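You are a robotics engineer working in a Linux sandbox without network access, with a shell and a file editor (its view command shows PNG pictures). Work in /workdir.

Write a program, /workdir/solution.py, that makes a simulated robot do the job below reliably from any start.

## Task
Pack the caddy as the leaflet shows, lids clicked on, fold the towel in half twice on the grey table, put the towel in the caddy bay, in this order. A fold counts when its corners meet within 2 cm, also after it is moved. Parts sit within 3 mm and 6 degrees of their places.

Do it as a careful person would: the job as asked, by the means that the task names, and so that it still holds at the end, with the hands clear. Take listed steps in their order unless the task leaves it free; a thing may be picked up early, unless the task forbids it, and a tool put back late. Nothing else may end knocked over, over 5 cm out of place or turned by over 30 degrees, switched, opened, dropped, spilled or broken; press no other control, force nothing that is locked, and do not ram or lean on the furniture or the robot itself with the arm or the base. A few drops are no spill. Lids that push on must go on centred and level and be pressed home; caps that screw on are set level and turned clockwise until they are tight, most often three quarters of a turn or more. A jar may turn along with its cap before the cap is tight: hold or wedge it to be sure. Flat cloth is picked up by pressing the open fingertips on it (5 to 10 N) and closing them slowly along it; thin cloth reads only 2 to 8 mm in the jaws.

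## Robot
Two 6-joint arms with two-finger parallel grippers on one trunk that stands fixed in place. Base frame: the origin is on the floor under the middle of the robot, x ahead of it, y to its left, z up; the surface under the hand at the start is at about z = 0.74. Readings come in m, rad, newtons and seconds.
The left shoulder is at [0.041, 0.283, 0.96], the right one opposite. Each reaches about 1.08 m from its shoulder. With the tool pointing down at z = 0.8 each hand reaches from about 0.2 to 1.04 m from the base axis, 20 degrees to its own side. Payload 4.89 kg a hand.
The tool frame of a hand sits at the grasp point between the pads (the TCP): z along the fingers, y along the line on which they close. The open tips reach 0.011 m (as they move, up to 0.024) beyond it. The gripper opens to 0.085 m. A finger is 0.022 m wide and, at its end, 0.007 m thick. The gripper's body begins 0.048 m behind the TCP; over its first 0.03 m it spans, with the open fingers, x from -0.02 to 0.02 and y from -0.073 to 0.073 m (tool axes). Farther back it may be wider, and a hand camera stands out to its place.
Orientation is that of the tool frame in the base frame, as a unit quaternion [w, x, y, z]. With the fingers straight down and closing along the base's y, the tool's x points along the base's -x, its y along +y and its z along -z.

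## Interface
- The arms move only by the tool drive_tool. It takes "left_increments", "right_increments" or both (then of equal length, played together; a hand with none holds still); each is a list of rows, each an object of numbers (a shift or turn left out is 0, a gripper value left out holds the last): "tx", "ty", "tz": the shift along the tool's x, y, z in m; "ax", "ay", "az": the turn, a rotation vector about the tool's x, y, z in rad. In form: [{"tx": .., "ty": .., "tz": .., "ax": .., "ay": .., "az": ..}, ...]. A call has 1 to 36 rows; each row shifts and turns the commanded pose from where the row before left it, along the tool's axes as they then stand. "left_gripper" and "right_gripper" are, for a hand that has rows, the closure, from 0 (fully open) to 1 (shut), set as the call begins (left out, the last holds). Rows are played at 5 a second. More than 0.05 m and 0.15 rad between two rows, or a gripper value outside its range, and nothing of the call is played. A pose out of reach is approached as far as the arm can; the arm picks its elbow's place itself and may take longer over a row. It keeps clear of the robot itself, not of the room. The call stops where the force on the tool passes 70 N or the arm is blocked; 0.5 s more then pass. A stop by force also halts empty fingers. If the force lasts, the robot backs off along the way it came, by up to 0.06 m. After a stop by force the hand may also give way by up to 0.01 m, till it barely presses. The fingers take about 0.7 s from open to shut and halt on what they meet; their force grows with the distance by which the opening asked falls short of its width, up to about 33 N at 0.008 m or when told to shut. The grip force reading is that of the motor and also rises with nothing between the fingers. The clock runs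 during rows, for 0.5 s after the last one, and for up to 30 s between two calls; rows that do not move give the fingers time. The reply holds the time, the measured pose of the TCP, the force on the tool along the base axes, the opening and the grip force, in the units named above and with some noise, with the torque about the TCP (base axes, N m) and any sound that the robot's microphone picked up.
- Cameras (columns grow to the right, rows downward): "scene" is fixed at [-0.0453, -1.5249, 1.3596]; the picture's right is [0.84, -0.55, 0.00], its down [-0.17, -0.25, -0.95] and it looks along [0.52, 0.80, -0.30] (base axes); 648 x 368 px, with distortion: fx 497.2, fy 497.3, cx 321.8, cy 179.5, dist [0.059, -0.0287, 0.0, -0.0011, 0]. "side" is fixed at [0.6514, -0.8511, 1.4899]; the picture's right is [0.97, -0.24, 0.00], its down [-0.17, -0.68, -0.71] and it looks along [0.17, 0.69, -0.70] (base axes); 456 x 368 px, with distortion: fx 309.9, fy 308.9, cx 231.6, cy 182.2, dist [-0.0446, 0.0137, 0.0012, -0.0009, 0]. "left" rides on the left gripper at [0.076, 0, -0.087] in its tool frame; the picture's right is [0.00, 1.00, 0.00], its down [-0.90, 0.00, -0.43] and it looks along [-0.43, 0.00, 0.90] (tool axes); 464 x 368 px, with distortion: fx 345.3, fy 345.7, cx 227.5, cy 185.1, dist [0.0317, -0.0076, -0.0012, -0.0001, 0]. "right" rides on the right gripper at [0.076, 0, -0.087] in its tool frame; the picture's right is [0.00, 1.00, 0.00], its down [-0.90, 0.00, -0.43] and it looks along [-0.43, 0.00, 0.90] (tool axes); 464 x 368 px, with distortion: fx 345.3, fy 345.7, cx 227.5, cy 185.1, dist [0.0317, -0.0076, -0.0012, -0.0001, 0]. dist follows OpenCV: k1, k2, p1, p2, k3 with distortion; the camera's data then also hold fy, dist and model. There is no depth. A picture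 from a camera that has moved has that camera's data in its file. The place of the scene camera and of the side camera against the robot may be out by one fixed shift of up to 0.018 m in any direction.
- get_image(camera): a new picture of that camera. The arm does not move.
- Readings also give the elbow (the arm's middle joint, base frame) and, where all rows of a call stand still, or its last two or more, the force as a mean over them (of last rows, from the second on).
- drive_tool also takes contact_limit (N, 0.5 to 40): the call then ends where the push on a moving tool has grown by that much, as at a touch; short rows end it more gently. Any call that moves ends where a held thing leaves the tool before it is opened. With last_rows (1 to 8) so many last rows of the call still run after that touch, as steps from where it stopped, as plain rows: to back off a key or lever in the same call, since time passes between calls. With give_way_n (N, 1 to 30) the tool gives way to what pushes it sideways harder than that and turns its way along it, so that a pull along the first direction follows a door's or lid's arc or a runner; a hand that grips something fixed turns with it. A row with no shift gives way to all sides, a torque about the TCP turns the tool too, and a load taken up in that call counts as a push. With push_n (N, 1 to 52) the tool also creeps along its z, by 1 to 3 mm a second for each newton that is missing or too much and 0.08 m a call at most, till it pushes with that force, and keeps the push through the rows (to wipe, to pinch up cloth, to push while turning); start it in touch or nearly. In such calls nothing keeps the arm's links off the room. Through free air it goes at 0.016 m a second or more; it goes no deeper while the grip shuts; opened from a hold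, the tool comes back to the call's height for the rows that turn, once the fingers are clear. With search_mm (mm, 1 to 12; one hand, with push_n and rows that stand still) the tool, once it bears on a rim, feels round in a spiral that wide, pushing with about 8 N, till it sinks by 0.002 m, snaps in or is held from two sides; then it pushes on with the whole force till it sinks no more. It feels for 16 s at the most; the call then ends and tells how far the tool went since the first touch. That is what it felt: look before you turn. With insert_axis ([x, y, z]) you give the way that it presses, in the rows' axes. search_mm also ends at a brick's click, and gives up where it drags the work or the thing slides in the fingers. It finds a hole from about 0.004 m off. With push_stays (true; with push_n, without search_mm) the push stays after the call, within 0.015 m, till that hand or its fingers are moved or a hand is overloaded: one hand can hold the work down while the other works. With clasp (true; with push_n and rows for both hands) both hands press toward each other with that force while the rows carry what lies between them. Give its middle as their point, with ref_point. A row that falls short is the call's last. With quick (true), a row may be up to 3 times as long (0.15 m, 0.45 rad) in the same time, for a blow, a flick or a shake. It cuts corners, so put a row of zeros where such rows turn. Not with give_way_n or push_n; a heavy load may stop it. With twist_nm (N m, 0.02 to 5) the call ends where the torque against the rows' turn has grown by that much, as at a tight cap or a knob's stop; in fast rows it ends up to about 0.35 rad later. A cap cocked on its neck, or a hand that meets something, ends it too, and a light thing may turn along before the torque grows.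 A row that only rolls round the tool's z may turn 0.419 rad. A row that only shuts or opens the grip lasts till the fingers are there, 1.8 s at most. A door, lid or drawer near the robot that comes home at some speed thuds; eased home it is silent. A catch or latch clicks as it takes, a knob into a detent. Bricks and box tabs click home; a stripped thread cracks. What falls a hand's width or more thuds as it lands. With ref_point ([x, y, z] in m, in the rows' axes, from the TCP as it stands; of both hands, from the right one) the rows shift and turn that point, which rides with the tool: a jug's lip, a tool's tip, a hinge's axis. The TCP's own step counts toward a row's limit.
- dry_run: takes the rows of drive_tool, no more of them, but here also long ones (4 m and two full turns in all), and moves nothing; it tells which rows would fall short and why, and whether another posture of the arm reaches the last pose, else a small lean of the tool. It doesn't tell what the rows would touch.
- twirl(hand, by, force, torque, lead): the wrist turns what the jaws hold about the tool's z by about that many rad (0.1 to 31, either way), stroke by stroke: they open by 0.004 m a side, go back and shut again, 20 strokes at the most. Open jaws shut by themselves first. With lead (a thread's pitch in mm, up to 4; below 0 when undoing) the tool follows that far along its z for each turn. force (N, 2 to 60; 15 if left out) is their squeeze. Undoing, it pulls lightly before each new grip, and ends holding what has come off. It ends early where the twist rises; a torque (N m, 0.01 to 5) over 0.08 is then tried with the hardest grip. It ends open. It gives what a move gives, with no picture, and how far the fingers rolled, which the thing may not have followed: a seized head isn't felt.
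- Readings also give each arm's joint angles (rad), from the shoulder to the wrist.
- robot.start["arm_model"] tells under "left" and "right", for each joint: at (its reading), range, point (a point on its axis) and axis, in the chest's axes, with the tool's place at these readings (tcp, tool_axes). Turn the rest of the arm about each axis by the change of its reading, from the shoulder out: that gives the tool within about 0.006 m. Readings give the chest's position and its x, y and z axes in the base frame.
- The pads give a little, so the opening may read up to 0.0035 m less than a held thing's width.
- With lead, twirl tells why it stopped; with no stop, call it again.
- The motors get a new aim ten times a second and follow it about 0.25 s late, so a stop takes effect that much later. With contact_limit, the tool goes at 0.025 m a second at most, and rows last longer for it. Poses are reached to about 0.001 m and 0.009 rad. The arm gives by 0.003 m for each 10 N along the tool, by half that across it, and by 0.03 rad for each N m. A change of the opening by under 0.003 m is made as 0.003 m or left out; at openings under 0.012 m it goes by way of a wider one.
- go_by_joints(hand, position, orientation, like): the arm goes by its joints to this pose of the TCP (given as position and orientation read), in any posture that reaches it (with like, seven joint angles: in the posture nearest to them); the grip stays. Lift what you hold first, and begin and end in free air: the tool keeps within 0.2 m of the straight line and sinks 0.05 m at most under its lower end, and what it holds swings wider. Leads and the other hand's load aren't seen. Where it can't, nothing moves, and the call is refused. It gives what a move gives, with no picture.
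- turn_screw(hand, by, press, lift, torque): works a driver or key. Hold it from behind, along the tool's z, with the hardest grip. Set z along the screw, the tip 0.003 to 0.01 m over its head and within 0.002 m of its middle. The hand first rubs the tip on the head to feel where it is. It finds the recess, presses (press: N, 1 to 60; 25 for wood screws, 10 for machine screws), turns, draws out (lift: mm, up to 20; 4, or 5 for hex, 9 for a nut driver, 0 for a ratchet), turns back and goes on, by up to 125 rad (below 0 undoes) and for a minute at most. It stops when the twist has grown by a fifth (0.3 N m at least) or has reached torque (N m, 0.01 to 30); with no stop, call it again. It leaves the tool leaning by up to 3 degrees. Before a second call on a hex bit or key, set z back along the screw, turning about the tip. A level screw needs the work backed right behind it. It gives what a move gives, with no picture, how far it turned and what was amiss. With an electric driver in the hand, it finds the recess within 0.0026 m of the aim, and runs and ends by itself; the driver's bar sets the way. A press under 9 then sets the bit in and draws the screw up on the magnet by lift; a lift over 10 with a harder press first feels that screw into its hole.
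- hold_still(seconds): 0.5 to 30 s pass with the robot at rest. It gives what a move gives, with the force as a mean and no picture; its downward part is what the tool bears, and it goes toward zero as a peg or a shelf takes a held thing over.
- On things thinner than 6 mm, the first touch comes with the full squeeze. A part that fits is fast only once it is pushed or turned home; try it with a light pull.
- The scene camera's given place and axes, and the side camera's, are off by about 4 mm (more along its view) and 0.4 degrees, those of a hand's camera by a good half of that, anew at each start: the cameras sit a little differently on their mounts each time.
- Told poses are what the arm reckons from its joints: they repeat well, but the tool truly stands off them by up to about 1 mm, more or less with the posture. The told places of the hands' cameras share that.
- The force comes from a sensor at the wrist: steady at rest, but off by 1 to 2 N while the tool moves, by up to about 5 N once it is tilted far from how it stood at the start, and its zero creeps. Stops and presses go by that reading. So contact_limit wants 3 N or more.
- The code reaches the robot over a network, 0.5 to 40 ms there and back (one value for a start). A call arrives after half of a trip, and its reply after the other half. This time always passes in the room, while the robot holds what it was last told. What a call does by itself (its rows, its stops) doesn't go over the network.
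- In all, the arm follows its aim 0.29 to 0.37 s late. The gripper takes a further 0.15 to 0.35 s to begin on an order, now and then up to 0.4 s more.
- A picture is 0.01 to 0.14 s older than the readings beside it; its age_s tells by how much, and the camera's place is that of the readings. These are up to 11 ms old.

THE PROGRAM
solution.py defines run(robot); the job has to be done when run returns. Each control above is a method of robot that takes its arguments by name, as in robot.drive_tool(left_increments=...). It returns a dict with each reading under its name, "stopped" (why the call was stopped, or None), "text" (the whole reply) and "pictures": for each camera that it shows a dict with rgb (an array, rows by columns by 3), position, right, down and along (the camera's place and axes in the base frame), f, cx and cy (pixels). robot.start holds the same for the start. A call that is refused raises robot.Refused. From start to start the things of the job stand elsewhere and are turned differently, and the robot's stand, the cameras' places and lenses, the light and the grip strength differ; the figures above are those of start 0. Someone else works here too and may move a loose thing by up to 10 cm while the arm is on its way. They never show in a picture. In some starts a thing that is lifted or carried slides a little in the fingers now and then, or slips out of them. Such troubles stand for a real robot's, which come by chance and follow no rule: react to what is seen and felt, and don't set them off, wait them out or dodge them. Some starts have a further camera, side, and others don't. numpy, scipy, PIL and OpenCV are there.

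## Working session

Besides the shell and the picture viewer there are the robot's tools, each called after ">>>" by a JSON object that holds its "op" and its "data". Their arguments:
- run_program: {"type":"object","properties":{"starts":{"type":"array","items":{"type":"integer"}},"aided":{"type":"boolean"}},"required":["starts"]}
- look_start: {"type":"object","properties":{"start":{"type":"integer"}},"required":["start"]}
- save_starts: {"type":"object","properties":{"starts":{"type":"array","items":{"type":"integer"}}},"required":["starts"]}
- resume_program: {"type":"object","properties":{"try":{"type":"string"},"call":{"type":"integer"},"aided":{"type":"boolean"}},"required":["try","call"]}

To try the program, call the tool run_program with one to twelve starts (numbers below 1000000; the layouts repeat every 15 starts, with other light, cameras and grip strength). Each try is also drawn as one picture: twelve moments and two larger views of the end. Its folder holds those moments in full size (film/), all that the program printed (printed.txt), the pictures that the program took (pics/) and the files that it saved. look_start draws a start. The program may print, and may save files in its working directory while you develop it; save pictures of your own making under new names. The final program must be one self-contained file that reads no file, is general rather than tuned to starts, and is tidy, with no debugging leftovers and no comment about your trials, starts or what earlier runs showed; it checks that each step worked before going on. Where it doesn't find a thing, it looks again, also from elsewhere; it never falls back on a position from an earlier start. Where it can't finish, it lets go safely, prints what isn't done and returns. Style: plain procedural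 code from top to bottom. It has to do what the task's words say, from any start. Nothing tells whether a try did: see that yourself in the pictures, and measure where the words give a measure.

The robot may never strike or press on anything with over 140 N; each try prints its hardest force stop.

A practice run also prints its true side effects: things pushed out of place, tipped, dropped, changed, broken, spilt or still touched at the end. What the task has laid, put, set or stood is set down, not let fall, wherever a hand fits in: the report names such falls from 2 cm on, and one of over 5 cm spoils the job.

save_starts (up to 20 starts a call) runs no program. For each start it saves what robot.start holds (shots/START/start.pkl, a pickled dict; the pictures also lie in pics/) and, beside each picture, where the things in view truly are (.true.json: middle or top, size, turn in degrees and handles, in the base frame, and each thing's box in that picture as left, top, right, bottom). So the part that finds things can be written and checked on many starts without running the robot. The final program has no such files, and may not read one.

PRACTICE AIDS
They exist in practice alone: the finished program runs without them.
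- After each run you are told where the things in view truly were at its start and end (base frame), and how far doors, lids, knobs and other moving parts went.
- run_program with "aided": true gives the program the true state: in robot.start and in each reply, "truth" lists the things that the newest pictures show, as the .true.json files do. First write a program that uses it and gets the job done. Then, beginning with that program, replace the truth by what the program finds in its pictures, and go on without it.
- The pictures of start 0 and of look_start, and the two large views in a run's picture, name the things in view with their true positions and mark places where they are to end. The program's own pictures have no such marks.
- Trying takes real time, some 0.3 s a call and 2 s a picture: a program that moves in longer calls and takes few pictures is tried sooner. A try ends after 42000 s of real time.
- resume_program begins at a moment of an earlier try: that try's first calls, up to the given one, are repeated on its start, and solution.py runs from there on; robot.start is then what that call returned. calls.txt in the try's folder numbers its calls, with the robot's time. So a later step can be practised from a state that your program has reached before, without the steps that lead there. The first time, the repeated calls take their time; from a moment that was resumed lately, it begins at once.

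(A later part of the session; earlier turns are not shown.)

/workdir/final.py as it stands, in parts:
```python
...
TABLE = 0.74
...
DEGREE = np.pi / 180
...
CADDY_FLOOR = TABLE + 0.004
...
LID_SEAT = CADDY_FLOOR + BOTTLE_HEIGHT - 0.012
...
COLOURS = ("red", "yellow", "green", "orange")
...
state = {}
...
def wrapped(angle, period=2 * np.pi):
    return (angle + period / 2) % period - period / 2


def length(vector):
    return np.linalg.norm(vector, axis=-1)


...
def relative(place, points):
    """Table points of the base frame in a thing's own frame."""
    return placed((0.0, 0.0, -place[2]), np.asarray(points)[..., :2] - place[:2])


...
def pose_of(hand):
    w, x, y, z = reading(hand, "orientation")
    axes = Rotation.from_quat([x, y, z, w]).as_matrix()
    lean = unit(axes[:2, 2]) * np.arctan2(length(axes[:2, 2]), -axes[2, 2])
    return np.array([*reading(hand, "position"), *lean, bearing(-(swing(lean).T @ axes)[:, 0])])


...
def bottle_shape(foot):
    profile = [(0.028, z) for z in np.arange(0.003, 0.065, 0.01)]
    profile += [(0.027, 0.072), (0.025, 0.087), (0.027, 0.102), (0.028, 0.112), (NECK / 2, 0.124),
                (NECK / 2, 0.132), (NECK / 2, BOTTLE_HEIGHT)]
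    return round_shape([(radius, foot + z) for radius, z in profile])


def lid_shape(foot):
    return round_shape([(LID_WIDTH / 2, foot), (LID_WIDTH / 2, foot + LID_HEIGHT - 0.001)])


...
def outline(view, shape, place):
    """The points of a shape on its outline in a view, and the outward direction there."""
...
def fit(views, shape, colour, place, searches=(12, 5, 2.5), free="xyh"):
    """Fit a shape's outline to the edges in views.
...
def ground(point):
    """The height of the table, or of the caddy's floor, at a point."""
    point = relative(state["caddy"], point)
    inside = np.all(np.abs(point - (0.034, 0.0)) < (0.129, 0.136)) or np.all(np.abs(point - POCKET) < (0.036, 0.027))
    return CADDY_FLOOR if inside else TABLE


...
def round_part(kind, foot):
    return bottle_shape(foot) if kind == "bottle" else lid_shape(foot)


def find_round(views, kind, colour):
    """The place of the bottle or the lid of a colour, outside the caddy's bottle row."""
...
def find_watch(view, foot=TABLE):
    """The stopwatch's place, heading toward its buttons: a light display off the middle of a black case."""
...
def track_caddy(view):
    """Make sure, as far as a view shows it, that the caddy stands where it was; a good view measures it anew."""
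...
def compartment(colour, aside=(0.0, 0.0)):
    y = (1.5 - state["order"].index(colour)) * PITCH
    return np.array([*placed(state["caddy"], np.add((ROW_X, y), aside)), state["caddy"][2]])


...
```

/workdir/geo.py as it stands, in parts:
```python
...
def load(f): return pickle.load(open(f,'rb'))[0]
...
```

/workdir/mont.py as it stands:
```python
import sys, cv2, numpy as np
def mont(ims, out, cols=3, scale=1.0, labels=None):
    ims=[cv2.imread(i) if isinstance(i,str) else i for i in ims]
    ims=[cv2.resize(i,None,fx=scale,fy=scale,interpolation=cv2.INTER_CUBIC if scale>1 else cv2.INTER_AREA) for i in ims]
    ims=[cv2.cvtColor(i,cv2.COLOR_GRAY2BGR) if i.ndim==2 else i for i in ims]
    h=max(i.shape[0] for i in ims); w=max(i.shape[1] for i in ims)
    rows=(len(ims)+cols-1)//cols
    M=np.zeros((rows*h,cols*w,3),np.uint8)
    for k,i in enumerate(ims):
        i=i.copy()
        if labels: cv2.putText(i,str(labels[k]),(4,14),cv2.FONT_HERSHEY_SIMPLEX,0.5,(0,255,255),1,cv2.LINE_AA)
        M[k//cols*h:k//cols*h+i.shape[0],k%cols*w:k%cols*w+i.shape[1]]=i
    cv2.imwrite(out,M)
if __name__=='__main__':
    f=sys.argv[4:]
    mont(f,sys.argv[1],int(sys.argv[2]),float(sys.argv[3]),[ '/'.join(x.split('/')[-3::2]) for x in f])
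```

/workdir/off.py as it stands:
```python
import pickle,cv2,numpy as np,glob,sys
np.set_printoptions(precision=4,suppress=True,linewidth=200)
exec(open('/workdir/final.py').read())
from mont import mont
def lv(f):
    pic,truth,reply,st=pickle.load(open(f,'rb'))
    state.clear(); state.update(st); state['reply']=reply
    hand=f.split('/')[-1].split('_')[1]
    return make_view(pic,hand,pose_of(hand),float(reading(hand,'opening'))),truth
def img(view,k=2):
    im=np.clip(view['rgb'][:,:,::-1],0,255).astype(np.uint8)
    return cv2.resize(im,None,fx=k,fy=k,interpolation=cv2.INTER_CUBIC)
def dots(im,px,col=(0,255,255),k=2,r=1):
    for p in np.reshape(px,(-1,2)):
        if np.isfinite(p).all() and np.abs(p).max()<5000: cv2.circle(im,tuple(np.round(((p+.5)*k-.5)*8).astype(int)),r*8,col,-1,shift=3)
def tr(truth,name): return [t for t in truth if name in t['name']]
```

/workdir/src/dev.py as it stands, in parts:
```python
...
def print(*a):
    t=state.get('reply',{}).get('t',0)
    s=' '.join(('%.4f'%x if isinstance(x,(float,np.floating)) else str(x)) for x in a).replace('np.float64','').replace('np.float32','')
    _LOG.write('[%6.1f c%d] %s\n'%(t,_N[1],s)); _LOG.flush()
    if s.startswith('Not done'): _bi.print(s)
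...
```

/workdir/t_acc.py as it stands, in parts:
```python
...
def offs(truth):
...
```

```bash
cd /workdir && cat > t_c.py <<'E'
from off import *
src=open('t_acc.py').read().split('A=[]')[0]; exec(src)
note=lambda *a:None
E_=[];ims=[]
for d in sorted(glob.glob('runs/014_start*')+glob.glob('runs/015_start*')):
    w=[f for f in sorted(glob.glob(d+'/*.pkl')) if 'stow_watch' in f]
    if not w: continue
    v,t=lv(w[-1]); r=offs(t or [])
    if r is None or pose_of('right')[2]<1.05: continue
    c0=state['caddy'].copy(); track_caddy(v)
    m=[];sh=[]
    for c in state['order']:
        p,dz,s=fit([v],lid_shape(LID_SEAT),c,compartment(c),(6,3,2),'xy'); m.append(relative(compartment(c),p)*1000); sh.append(s)
    m=np.array(m); E_.append(m-r[0]); print(d[5:],(m-r[0]).ravel(),np.array(sh)*10,(state['caddy']-c0)*1000)
    if len(ims)<2:
        im=img(v,3)
        for c,mm in zip(state['order'],m): dots(im,outline(v,lid_shape(LID_SEAT),compartment(c,mm/1000))[1],k=3)
        ims.append(im[::-1,::-1][:600].copy())
print(np.nanmean(E_,0).ravel(),np.nanstd(E_,0).ravel())
mont(ims,'v/a.png',1)
E
python3 t_c.py
```

```text
Traceback (most recent call last):
  File "/workdir/t_c.py", line 10, in <module>
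    c0=state['caddy'].copy(); track_caddy(v)
                              ~~~~~~~~~~~^^^
  File "<string>", line 877, in track_caddy
NameError: name 'note' is not defined. Did you mean: 'None'?
```

View /workdir/v/a.png

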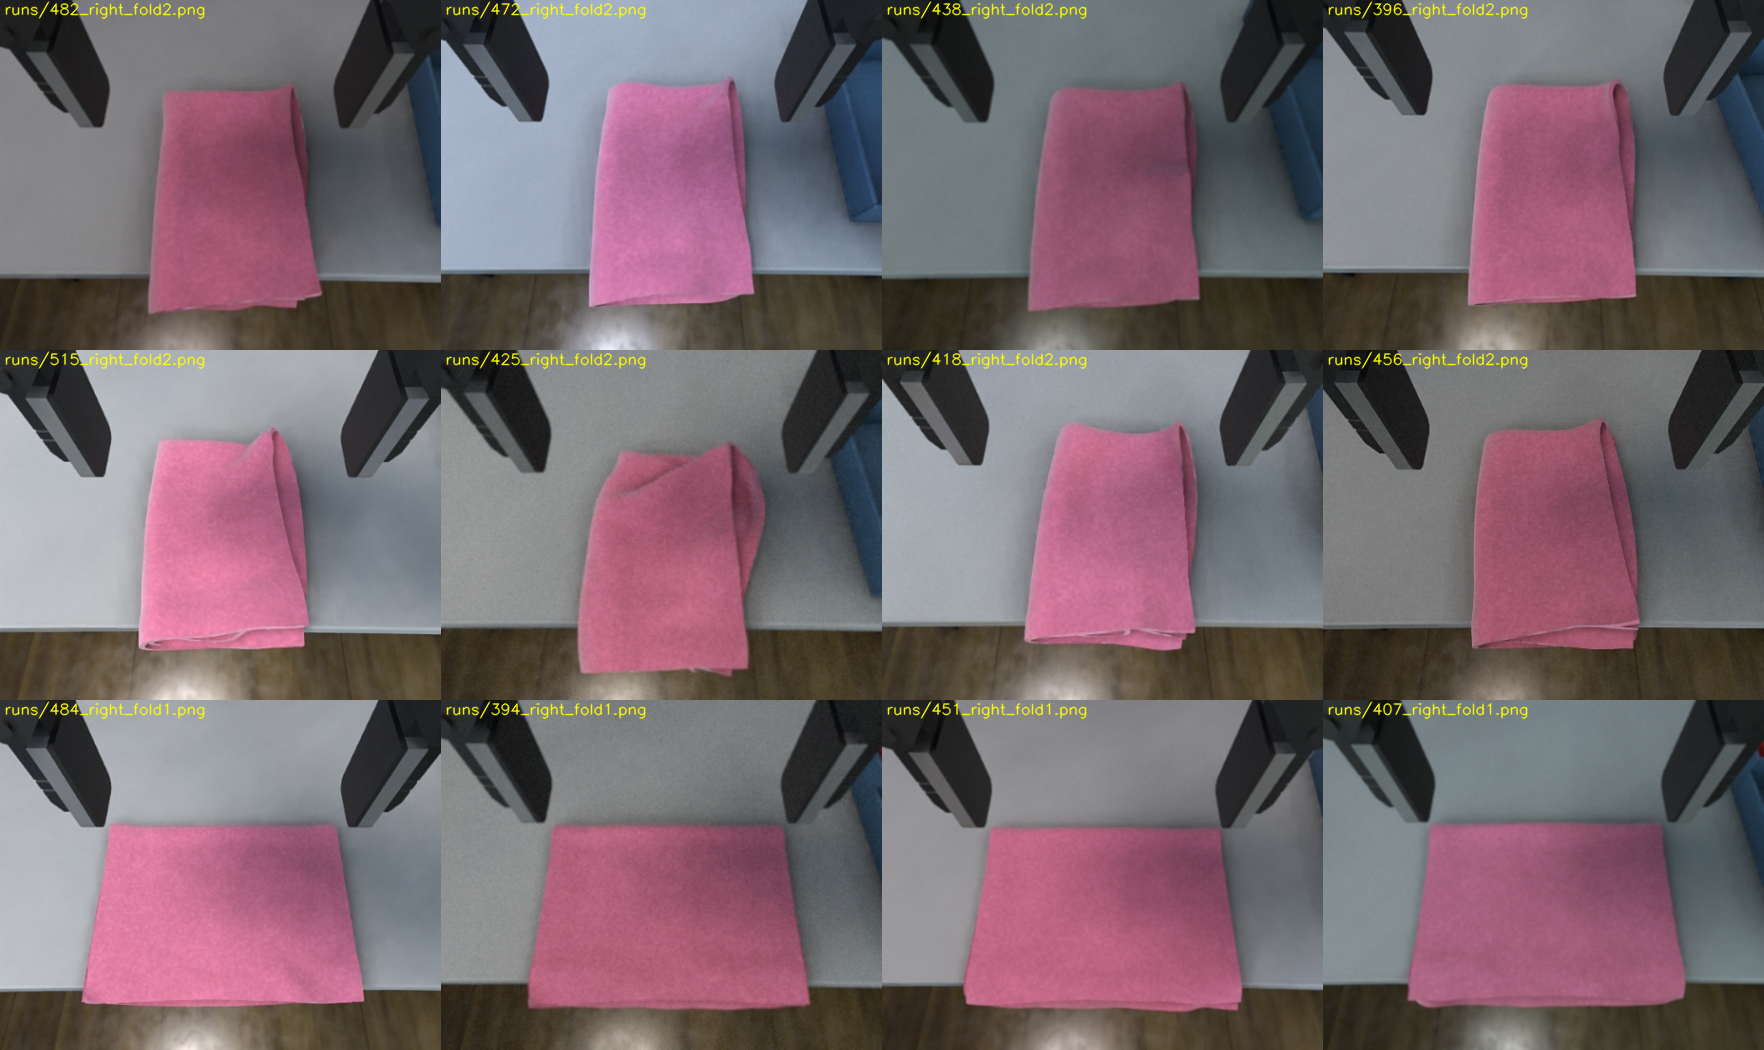

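```bash
cd /workdir && echo "note=peek=lambda *a:None" >> off.py && cat > t_c.py <<'E'
from off import *
src=open('t_acc.py').read().split('A=[]')[0]; exec(src)
def capped():
    return bottle_shape(CADDY_FLOOR)[7:-2]+lid_shape(LID_SEAT)
E_=[];ims=[]
for d in sorted(glob.glob('runs/014_start*')+glob.glob('runs/015_start*')):
    w=[f for f in sorted(glob.glob(d+'/*.pkl')) if 'stow_watch' in f]
    if not w: continue
    v,t=lv(w[-1]); r=offs(t or [])
    if r is None or pose_of('right')[2]<1.05: continue
    c0=state['caddy'].copy(); track_caddy(v)
    m=[];sh=[]
    for c in state['order']:
        p,dz,s=fit([v],capped(),c,compartment(c),(6,3,2),'xy'); m.append(relative(compartment(c),p)*1000); sh.append(s)
    m=np.array(m); E_.append(m-r[0]); print(d[5:],(m-r[0]).ravel(),np.array(sh)*10,(state['caddy']-c0)*1000)
    if len(ims)<2:
        im=img(v,3)
        for c,mm in zip(state['order'],m): dots(im,outline(v,capped(),compartment(c,mm/1000))[1],k=3)
        ims.append(im[::-1,::-1][200:640].copy())
print(np.nanmean(E_,0).ravel(),np.nanstd(E_,0).ravel())
mont(ims,'v/a.png',1)
E
python3 t_c.py
```

```text
014_start24 [-0.9  0.  -0.6  0.5 -0.3  0.4  0.4  0.1] [4.9 5.6 5.9 8.3] [-0.1 -0.4  0.9]
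014_start25 [-0.6  0.4 -0.1  0.7 -0.6  0.9  0.4  0.3] [4.5 5.2 6.6 7.7] [-0.1 -0.2  0.1]
014_start26 [-0.9  1.1 -0.8  0.2 -1.1  1.  -1.4  1. ] [4.2 4.5 6.3 7.2] [ 0.9  0.6 -2. ]
014_start27 [-1.6  0.5 -1.3  0.4 -1.4  0.3  0.1  0.4] [5.1 5.3 5.3 7.6] [ 0.4  0.1 -1.7]
014_start28 [-0.4  0.9 -1.4 -0.3 -1.1  0.2 -1.1 -0.1] [4.4 4.5 6.1 7.5] [-0.2 -0.1  1.8]
014_start30 [-0.3  1.5 -0.1  0.9 -0.8  0.1  0.2  0.8] [4.5 5.3 5.9 7.1] [ 0.6  0.3 -2.2]
014_start31 [-1.5  1.1 -2.3 -0.2 -1.8  0.1 -1.4  0.8] [4.6 3.5 5.4 7. ] [ 0.2 -0.  -0.5]
014_start32 [-0.8 -0.2 -1.1 -0.5 -1.  -0.5 -0.8 -0.1] [4.8 4.3 4.6 7.1] [-0.8 -0.1  0.5]
014_start33 [ 0.8  0.4 -1.1 -0.8 -0.9 -0.  -1.8  0.6] [4.9 5.  5.7 8. ] [-0.1  0.7 -3.2]
014_start34 [-0.4  0.1  nan  nan -1.1  0.4 -0.9 -0.6] [6.5 0.  6.5 8.1] [-0.1 -0.1 -1.5]
014_start35 [-0.1 -0.  -1.1 -0.5 -1.2 -0.2 -0.6 -0. ] [4.4 5.  5.4 7.6] [-0.5 -0.3 -0.1]
015_start36 [-0.2 -0.   0.2  0.2 -0.4  0.3 -0.1  0.6] [4.4 5.3 5.2 7.4] [ 0.2  0.8 -3.5]
015_start37 [ 0.6  0.4 -0.6  0.2 -0.   0.2 -0.6  0.3] [4.8 5.6 6.2 7.8] [-0.2  0.  -0.5]
015_start38 [ 0.4 -0.4 -0.6  0.3 -0.5  0.7  0.6 -0.4] [3.9 5.4 5.3 7.1] [ 0.1 -0.1  0.4]
015_start39 [-0.5  0.2 -1.1 -0.7 -1.2 -0.  -1.3  0.1] [4.9 4.9 6.5 7.4] [ 0.5 -0.2 -0.9]
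015_start41 [-0.6  0.3 -0.9  0.3 -1.3  0.3 -0.5  0.6] [4.7 5.6 4.7 7.8] [-0.3  0.6 -0.3]
015_start42 [-0.1 -0.3 -0.6 -1.  -1.4 -0.  -2.2 -0.8] [5.2 5.1 5.1 7.8] [-0.1  0.3  0.2]
015_start43 [-0.6  0.3 -1.5  0.3 -1.4  0.7 -0.3  0.1] [4.8 5.  5.4 7.7] [ 0.3  1.6 -4. ]
015_start44 [-0.7  0.9 -1.2  0.4 -1.2  0.7 -1.2  0.7] [4.6 4.1 5.7 7.6] [ 0.9  0.5 -2.1]
015_start45 [ 0.9 -0.7  0.2  0.2 -0.9 -0.1  nan  nan] [4.8 4.8 7.4 0. ] [ 0.3  4.2 -9.9]
015_start46 [-1.6  1.1 -1.1  0.5 -0.6  0.4 -0.8  0.6] [4.7 6.8 6.5 7.2] [-0.3  0.1 -1.6]
015_start47 [ 0.2  0.   0.1 -0.1  0.2  0.6 -0.6  0.1] [5.1 5.1 5.8 7.8] [ 0.2 -0.1  1.1]
[-0.4  0.3 -0.8  0.  -0.9  0.3 -0.7  0.2] [0.7 0.6 0.6 0.5 0.5 0.4 0.7 0.5]
```

View /workdir/v/a.png

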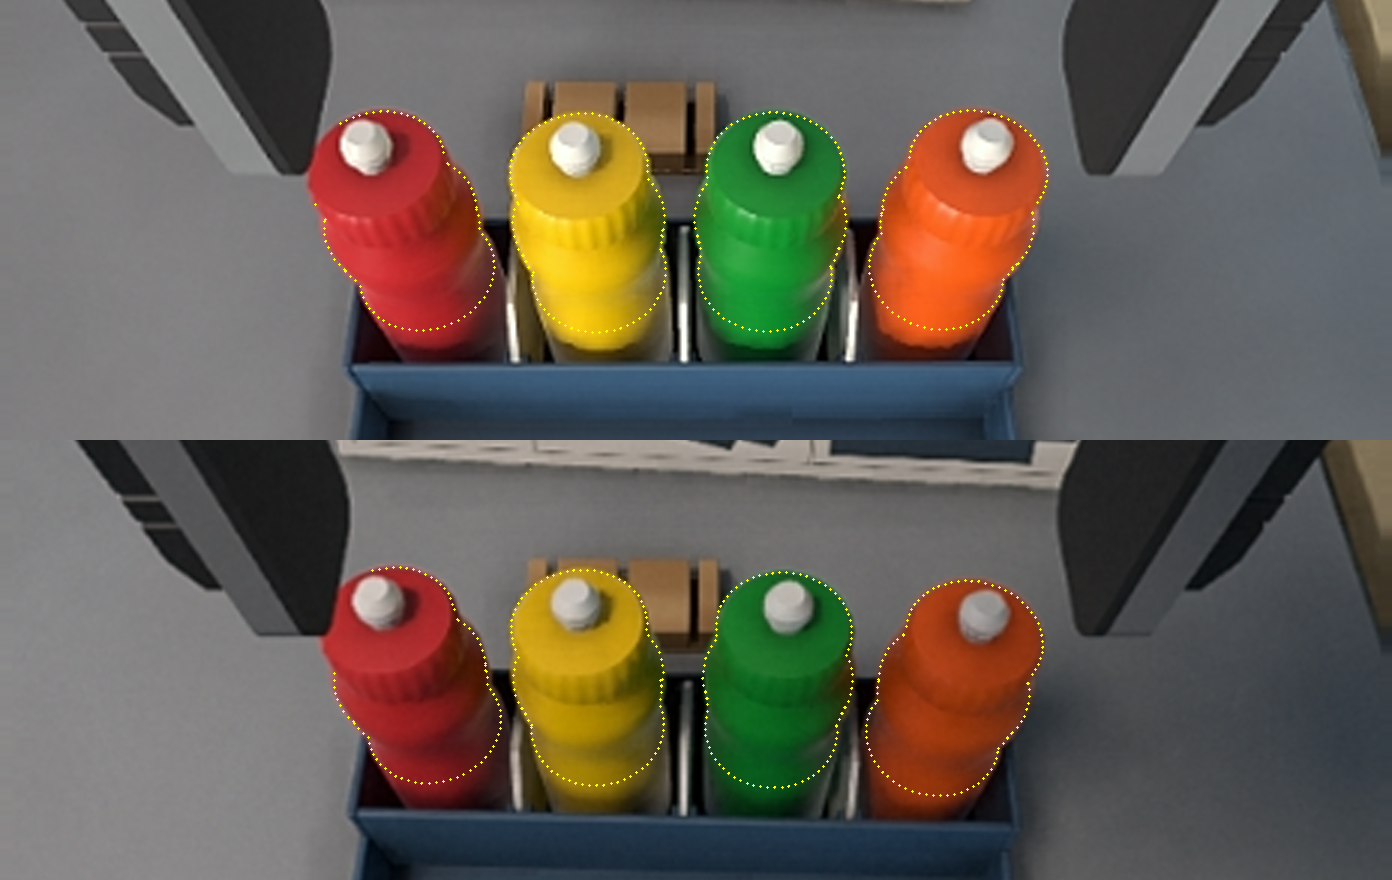

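```bash
cd /workdir && cat > t_w.py <<'E'
from off import *
import off
res={}
for f in sorted(glob.glob('runs/01[345]_start*/*_right_*.pkl')):
    tag=f.split('_right_')[1][:-4]
    if tag not in('search_for','pick','locate'): continue
    _,t,reply,st=pickle.load(open(f,'rb'))
    w=tr(t or [],'stopwatch')
    if not w or 'rack' not in st: continue
    if tag=='pick' and np.hypot(*(np.array(reply['right_position'][:2])-w[0]['centre'][:2]))>0.06: continue
    if tag!='pick' and len(st['stowed'])<8 and hash(f)%12: continue
    v,t=lv(f); p=find_watch(v,ground(np.array(w[0]['centre'])))
    if p is None: r='none'
    else:
        e=wrapped(p[2]-(w[0]['yaw']+90)*DEGREE); r='ok' if abs(e)<.2 and length(p[:2]-w[0]['centre'][:2])<.008 else 'flip' if abs(e)>2.9 else 'wrong'
    res.setdefault((tag,r),[]).append(f[5:])
for k,v in sorted(res.items()): print(k,len(v),v[:8] if k[1]!='ok' and k!=('locate','none') else '')
E
python3 t_w.py; cat > t_l.py <<'E'
from off import *
res={}
for d in sorted(glob.glob('runs/01[345]_start*')):
    fs=sorted(glob.glob(d+'/*_locate.pkl'))[:2]
    if len(fs)<2: continue
    vl,tl=lv(fs[0]); v,t=lv(fs[1])
    out=[]
    for kind,name in (('bottle','sports bottle'),('lid','bottle lid')):
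        T=np.array([x['centre'][:2] for x in t+tl if x['name']==name])
        for c in COLOURS:
            p=find_round([v,vl],kind,c)
            if p is not None: state['loose'][kind,c]=p
            r='none' if p is None else 'ok' if length(T-p[:2]).min()<0.008 else 'wrong'
            res.setdefault((kind,r),[]).append(d[5:]+c)
for k,v in sorted(res.items()): print(k,len(v),v if k[1]!='ok' else '')
E
python3 t_l.py; grep -c "hem corners" runs/015_start*/log.txt
```

```text
('locate', 'none') 17 
('locate', 'ok') 8 
('pick', 'none') 2 ['014_start29/282_right_pick.pkl', '015_start44/292_right_pick.pkl']
('pick', 'ok') 34 
('pick', 'wrong') 1 ['014_start25/314_right_pick.pkl']
('search_for', 'flip') 1 ['015_start40/300_right_search_for.pkl']
('search_for', 'none') 13 ['015_start40/298_right_search_for.pkl', '015_start40/333_right_search_for.pkl', '015_start40/335_right_search_for.pkl', '015_start40/337_right_search_for.pkl', '015_start40/339_right_search_for.pkl', '015_start40/341_right_search_for.pkl', '015_start40/343_right_search_for.pkl', '015_start40/345_right_search_for.pkl']
('search_for', 'ok') 33 
('bottle', 'ok') 94 
('bottle', 'wrong') 2 ['014_start25yellow', '015_start40yellow']
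('lid', 'none') 7 ['014_start28yellow', '014_start31green', '014_start32orange', '015_start36orange', '015_start37yellow', '015_start43yellow', '015_start46green']
('lid', 'ok') 87 
('lid', 'wrong') 2 ['015_start40green', '015_start47orange']
runs/015_start36/log.txt:1
runs/015_start37/log.txt:1
runs/015_start38/log.txt:1
runs/015_start39/log.txt:1
runs/015_start40/log.txt:1
runs/015_start41/log.txt:1
runs/015_start42/log.txt:1
runs/015_start43/log.txt:2
runs/015_start44/log.txt:1
runs/015_start45/log.txt:1
runs/015_start46/log.txt:1
runs/015_start47/log.txt:1
```

```bash
cd /workdir && cat > t_c.py <<'E'
from off import *
ims=[]
for f in ['015_start40/300_right_search_for','014_start29/282_right_pick','015_start44/292_right_pick','014_start25/314_right_pick']:
    v,t=lv('runs/'+f+'.pkl'); w=tr(t,'stopwatch')[0]; print(f,w['centre'],w['yaw']+90,w['tilt'],find_watch(v,ground(np.array(w['centre'])))); ims.append(img(v,1)[::-1,::-1].copy())
for d,k,c in (('014_start25','bottle','yellow'),('015_start40','bottle','yellow'),('015_start40','lid','green'),('015_start47','lid','orange'),('014_start28','lid','yellow'),('014_start31','lid','green'),('014_start32','lid','orange'),('015_start36','lid','orange')):
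    fs=sorted(glob.glob('runs/'+d+'/*_locate.pkl'))[:2]
    vl,tl=lv(fs[0]); v,t=lv(fs[1]); p=find_round([v,vl],k,c)
    print(d,k,c,p,[x['centre'][:2] for x in t if x['name']==('sports bottle' if k=='bottle' else 'bottle lid')])
    im=img(v,1)
    if p is not None: dots(im,outline(v,round_part(k,TABLE),p)[1],k=1)
    ims.append(im[::-1,::-1].copy())
mont(ims,'v/a.png',4,1.0)
E
python3 t_c.py
```

```text
015_start40/300_right_search_for [0.961, -0.437, 0.75] 68.0 0 [ 0.9698 -0.4183 -1.9729]
014_start29/282_right_pick [0.973, -0.445, 0.75] 231.0 0 None
015_start44/292_right_pick [0.973, -0.444, 0.75] 233.0 0 None
014_start25/314_right_pick [0.961, -0.437, 0.75] 68.0 0 [ 1.0649 -0.3745 -3.1938]
014_start25 bottle yellow [0.8769 0.191  0.    ] [[0.864, -0.087], [0.869, 0.178], [1.033, 0.132], [0.851, 0.008]]
015_start40 bottle yellow [0.8754 0.1909 0.    ] [[0.864, -0.087], [0.869, 0.178], [1.033, 0.132], [0.851, 0.008]]
015_start40 lid green [1.0369 0.1331 0.    ] [[0.733, -0.128], [0.732, 0.019], [0.953, -0.116], [0.967, 0.043]]
015_start47 lid orange [1.0507 0.0546 0.    ] [[0.668, 0.046], [0.77, -0.057], [0.918, -0.17], [0.69, -0.134]]
014_start28 lid yellow None [[0.777, -0.143], [0.98, -0.276], [0.669, -0.055], [0.802, -0.037]]
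014_start31 lid green None [[0.688, -0.177], [0.868, -0.135], [0.775, -0.079], [0.83, -0.22]]
014_start32 lid orange None [[0.668, 0.046], [0.77, -0.057], [0.918, -0.17], [0.69, -0.134]]
015_start36 lid orange None [[0.724, 0.115], [0.793, -0.117], [0.775, -0.014], [0.676, -0.087]]
```

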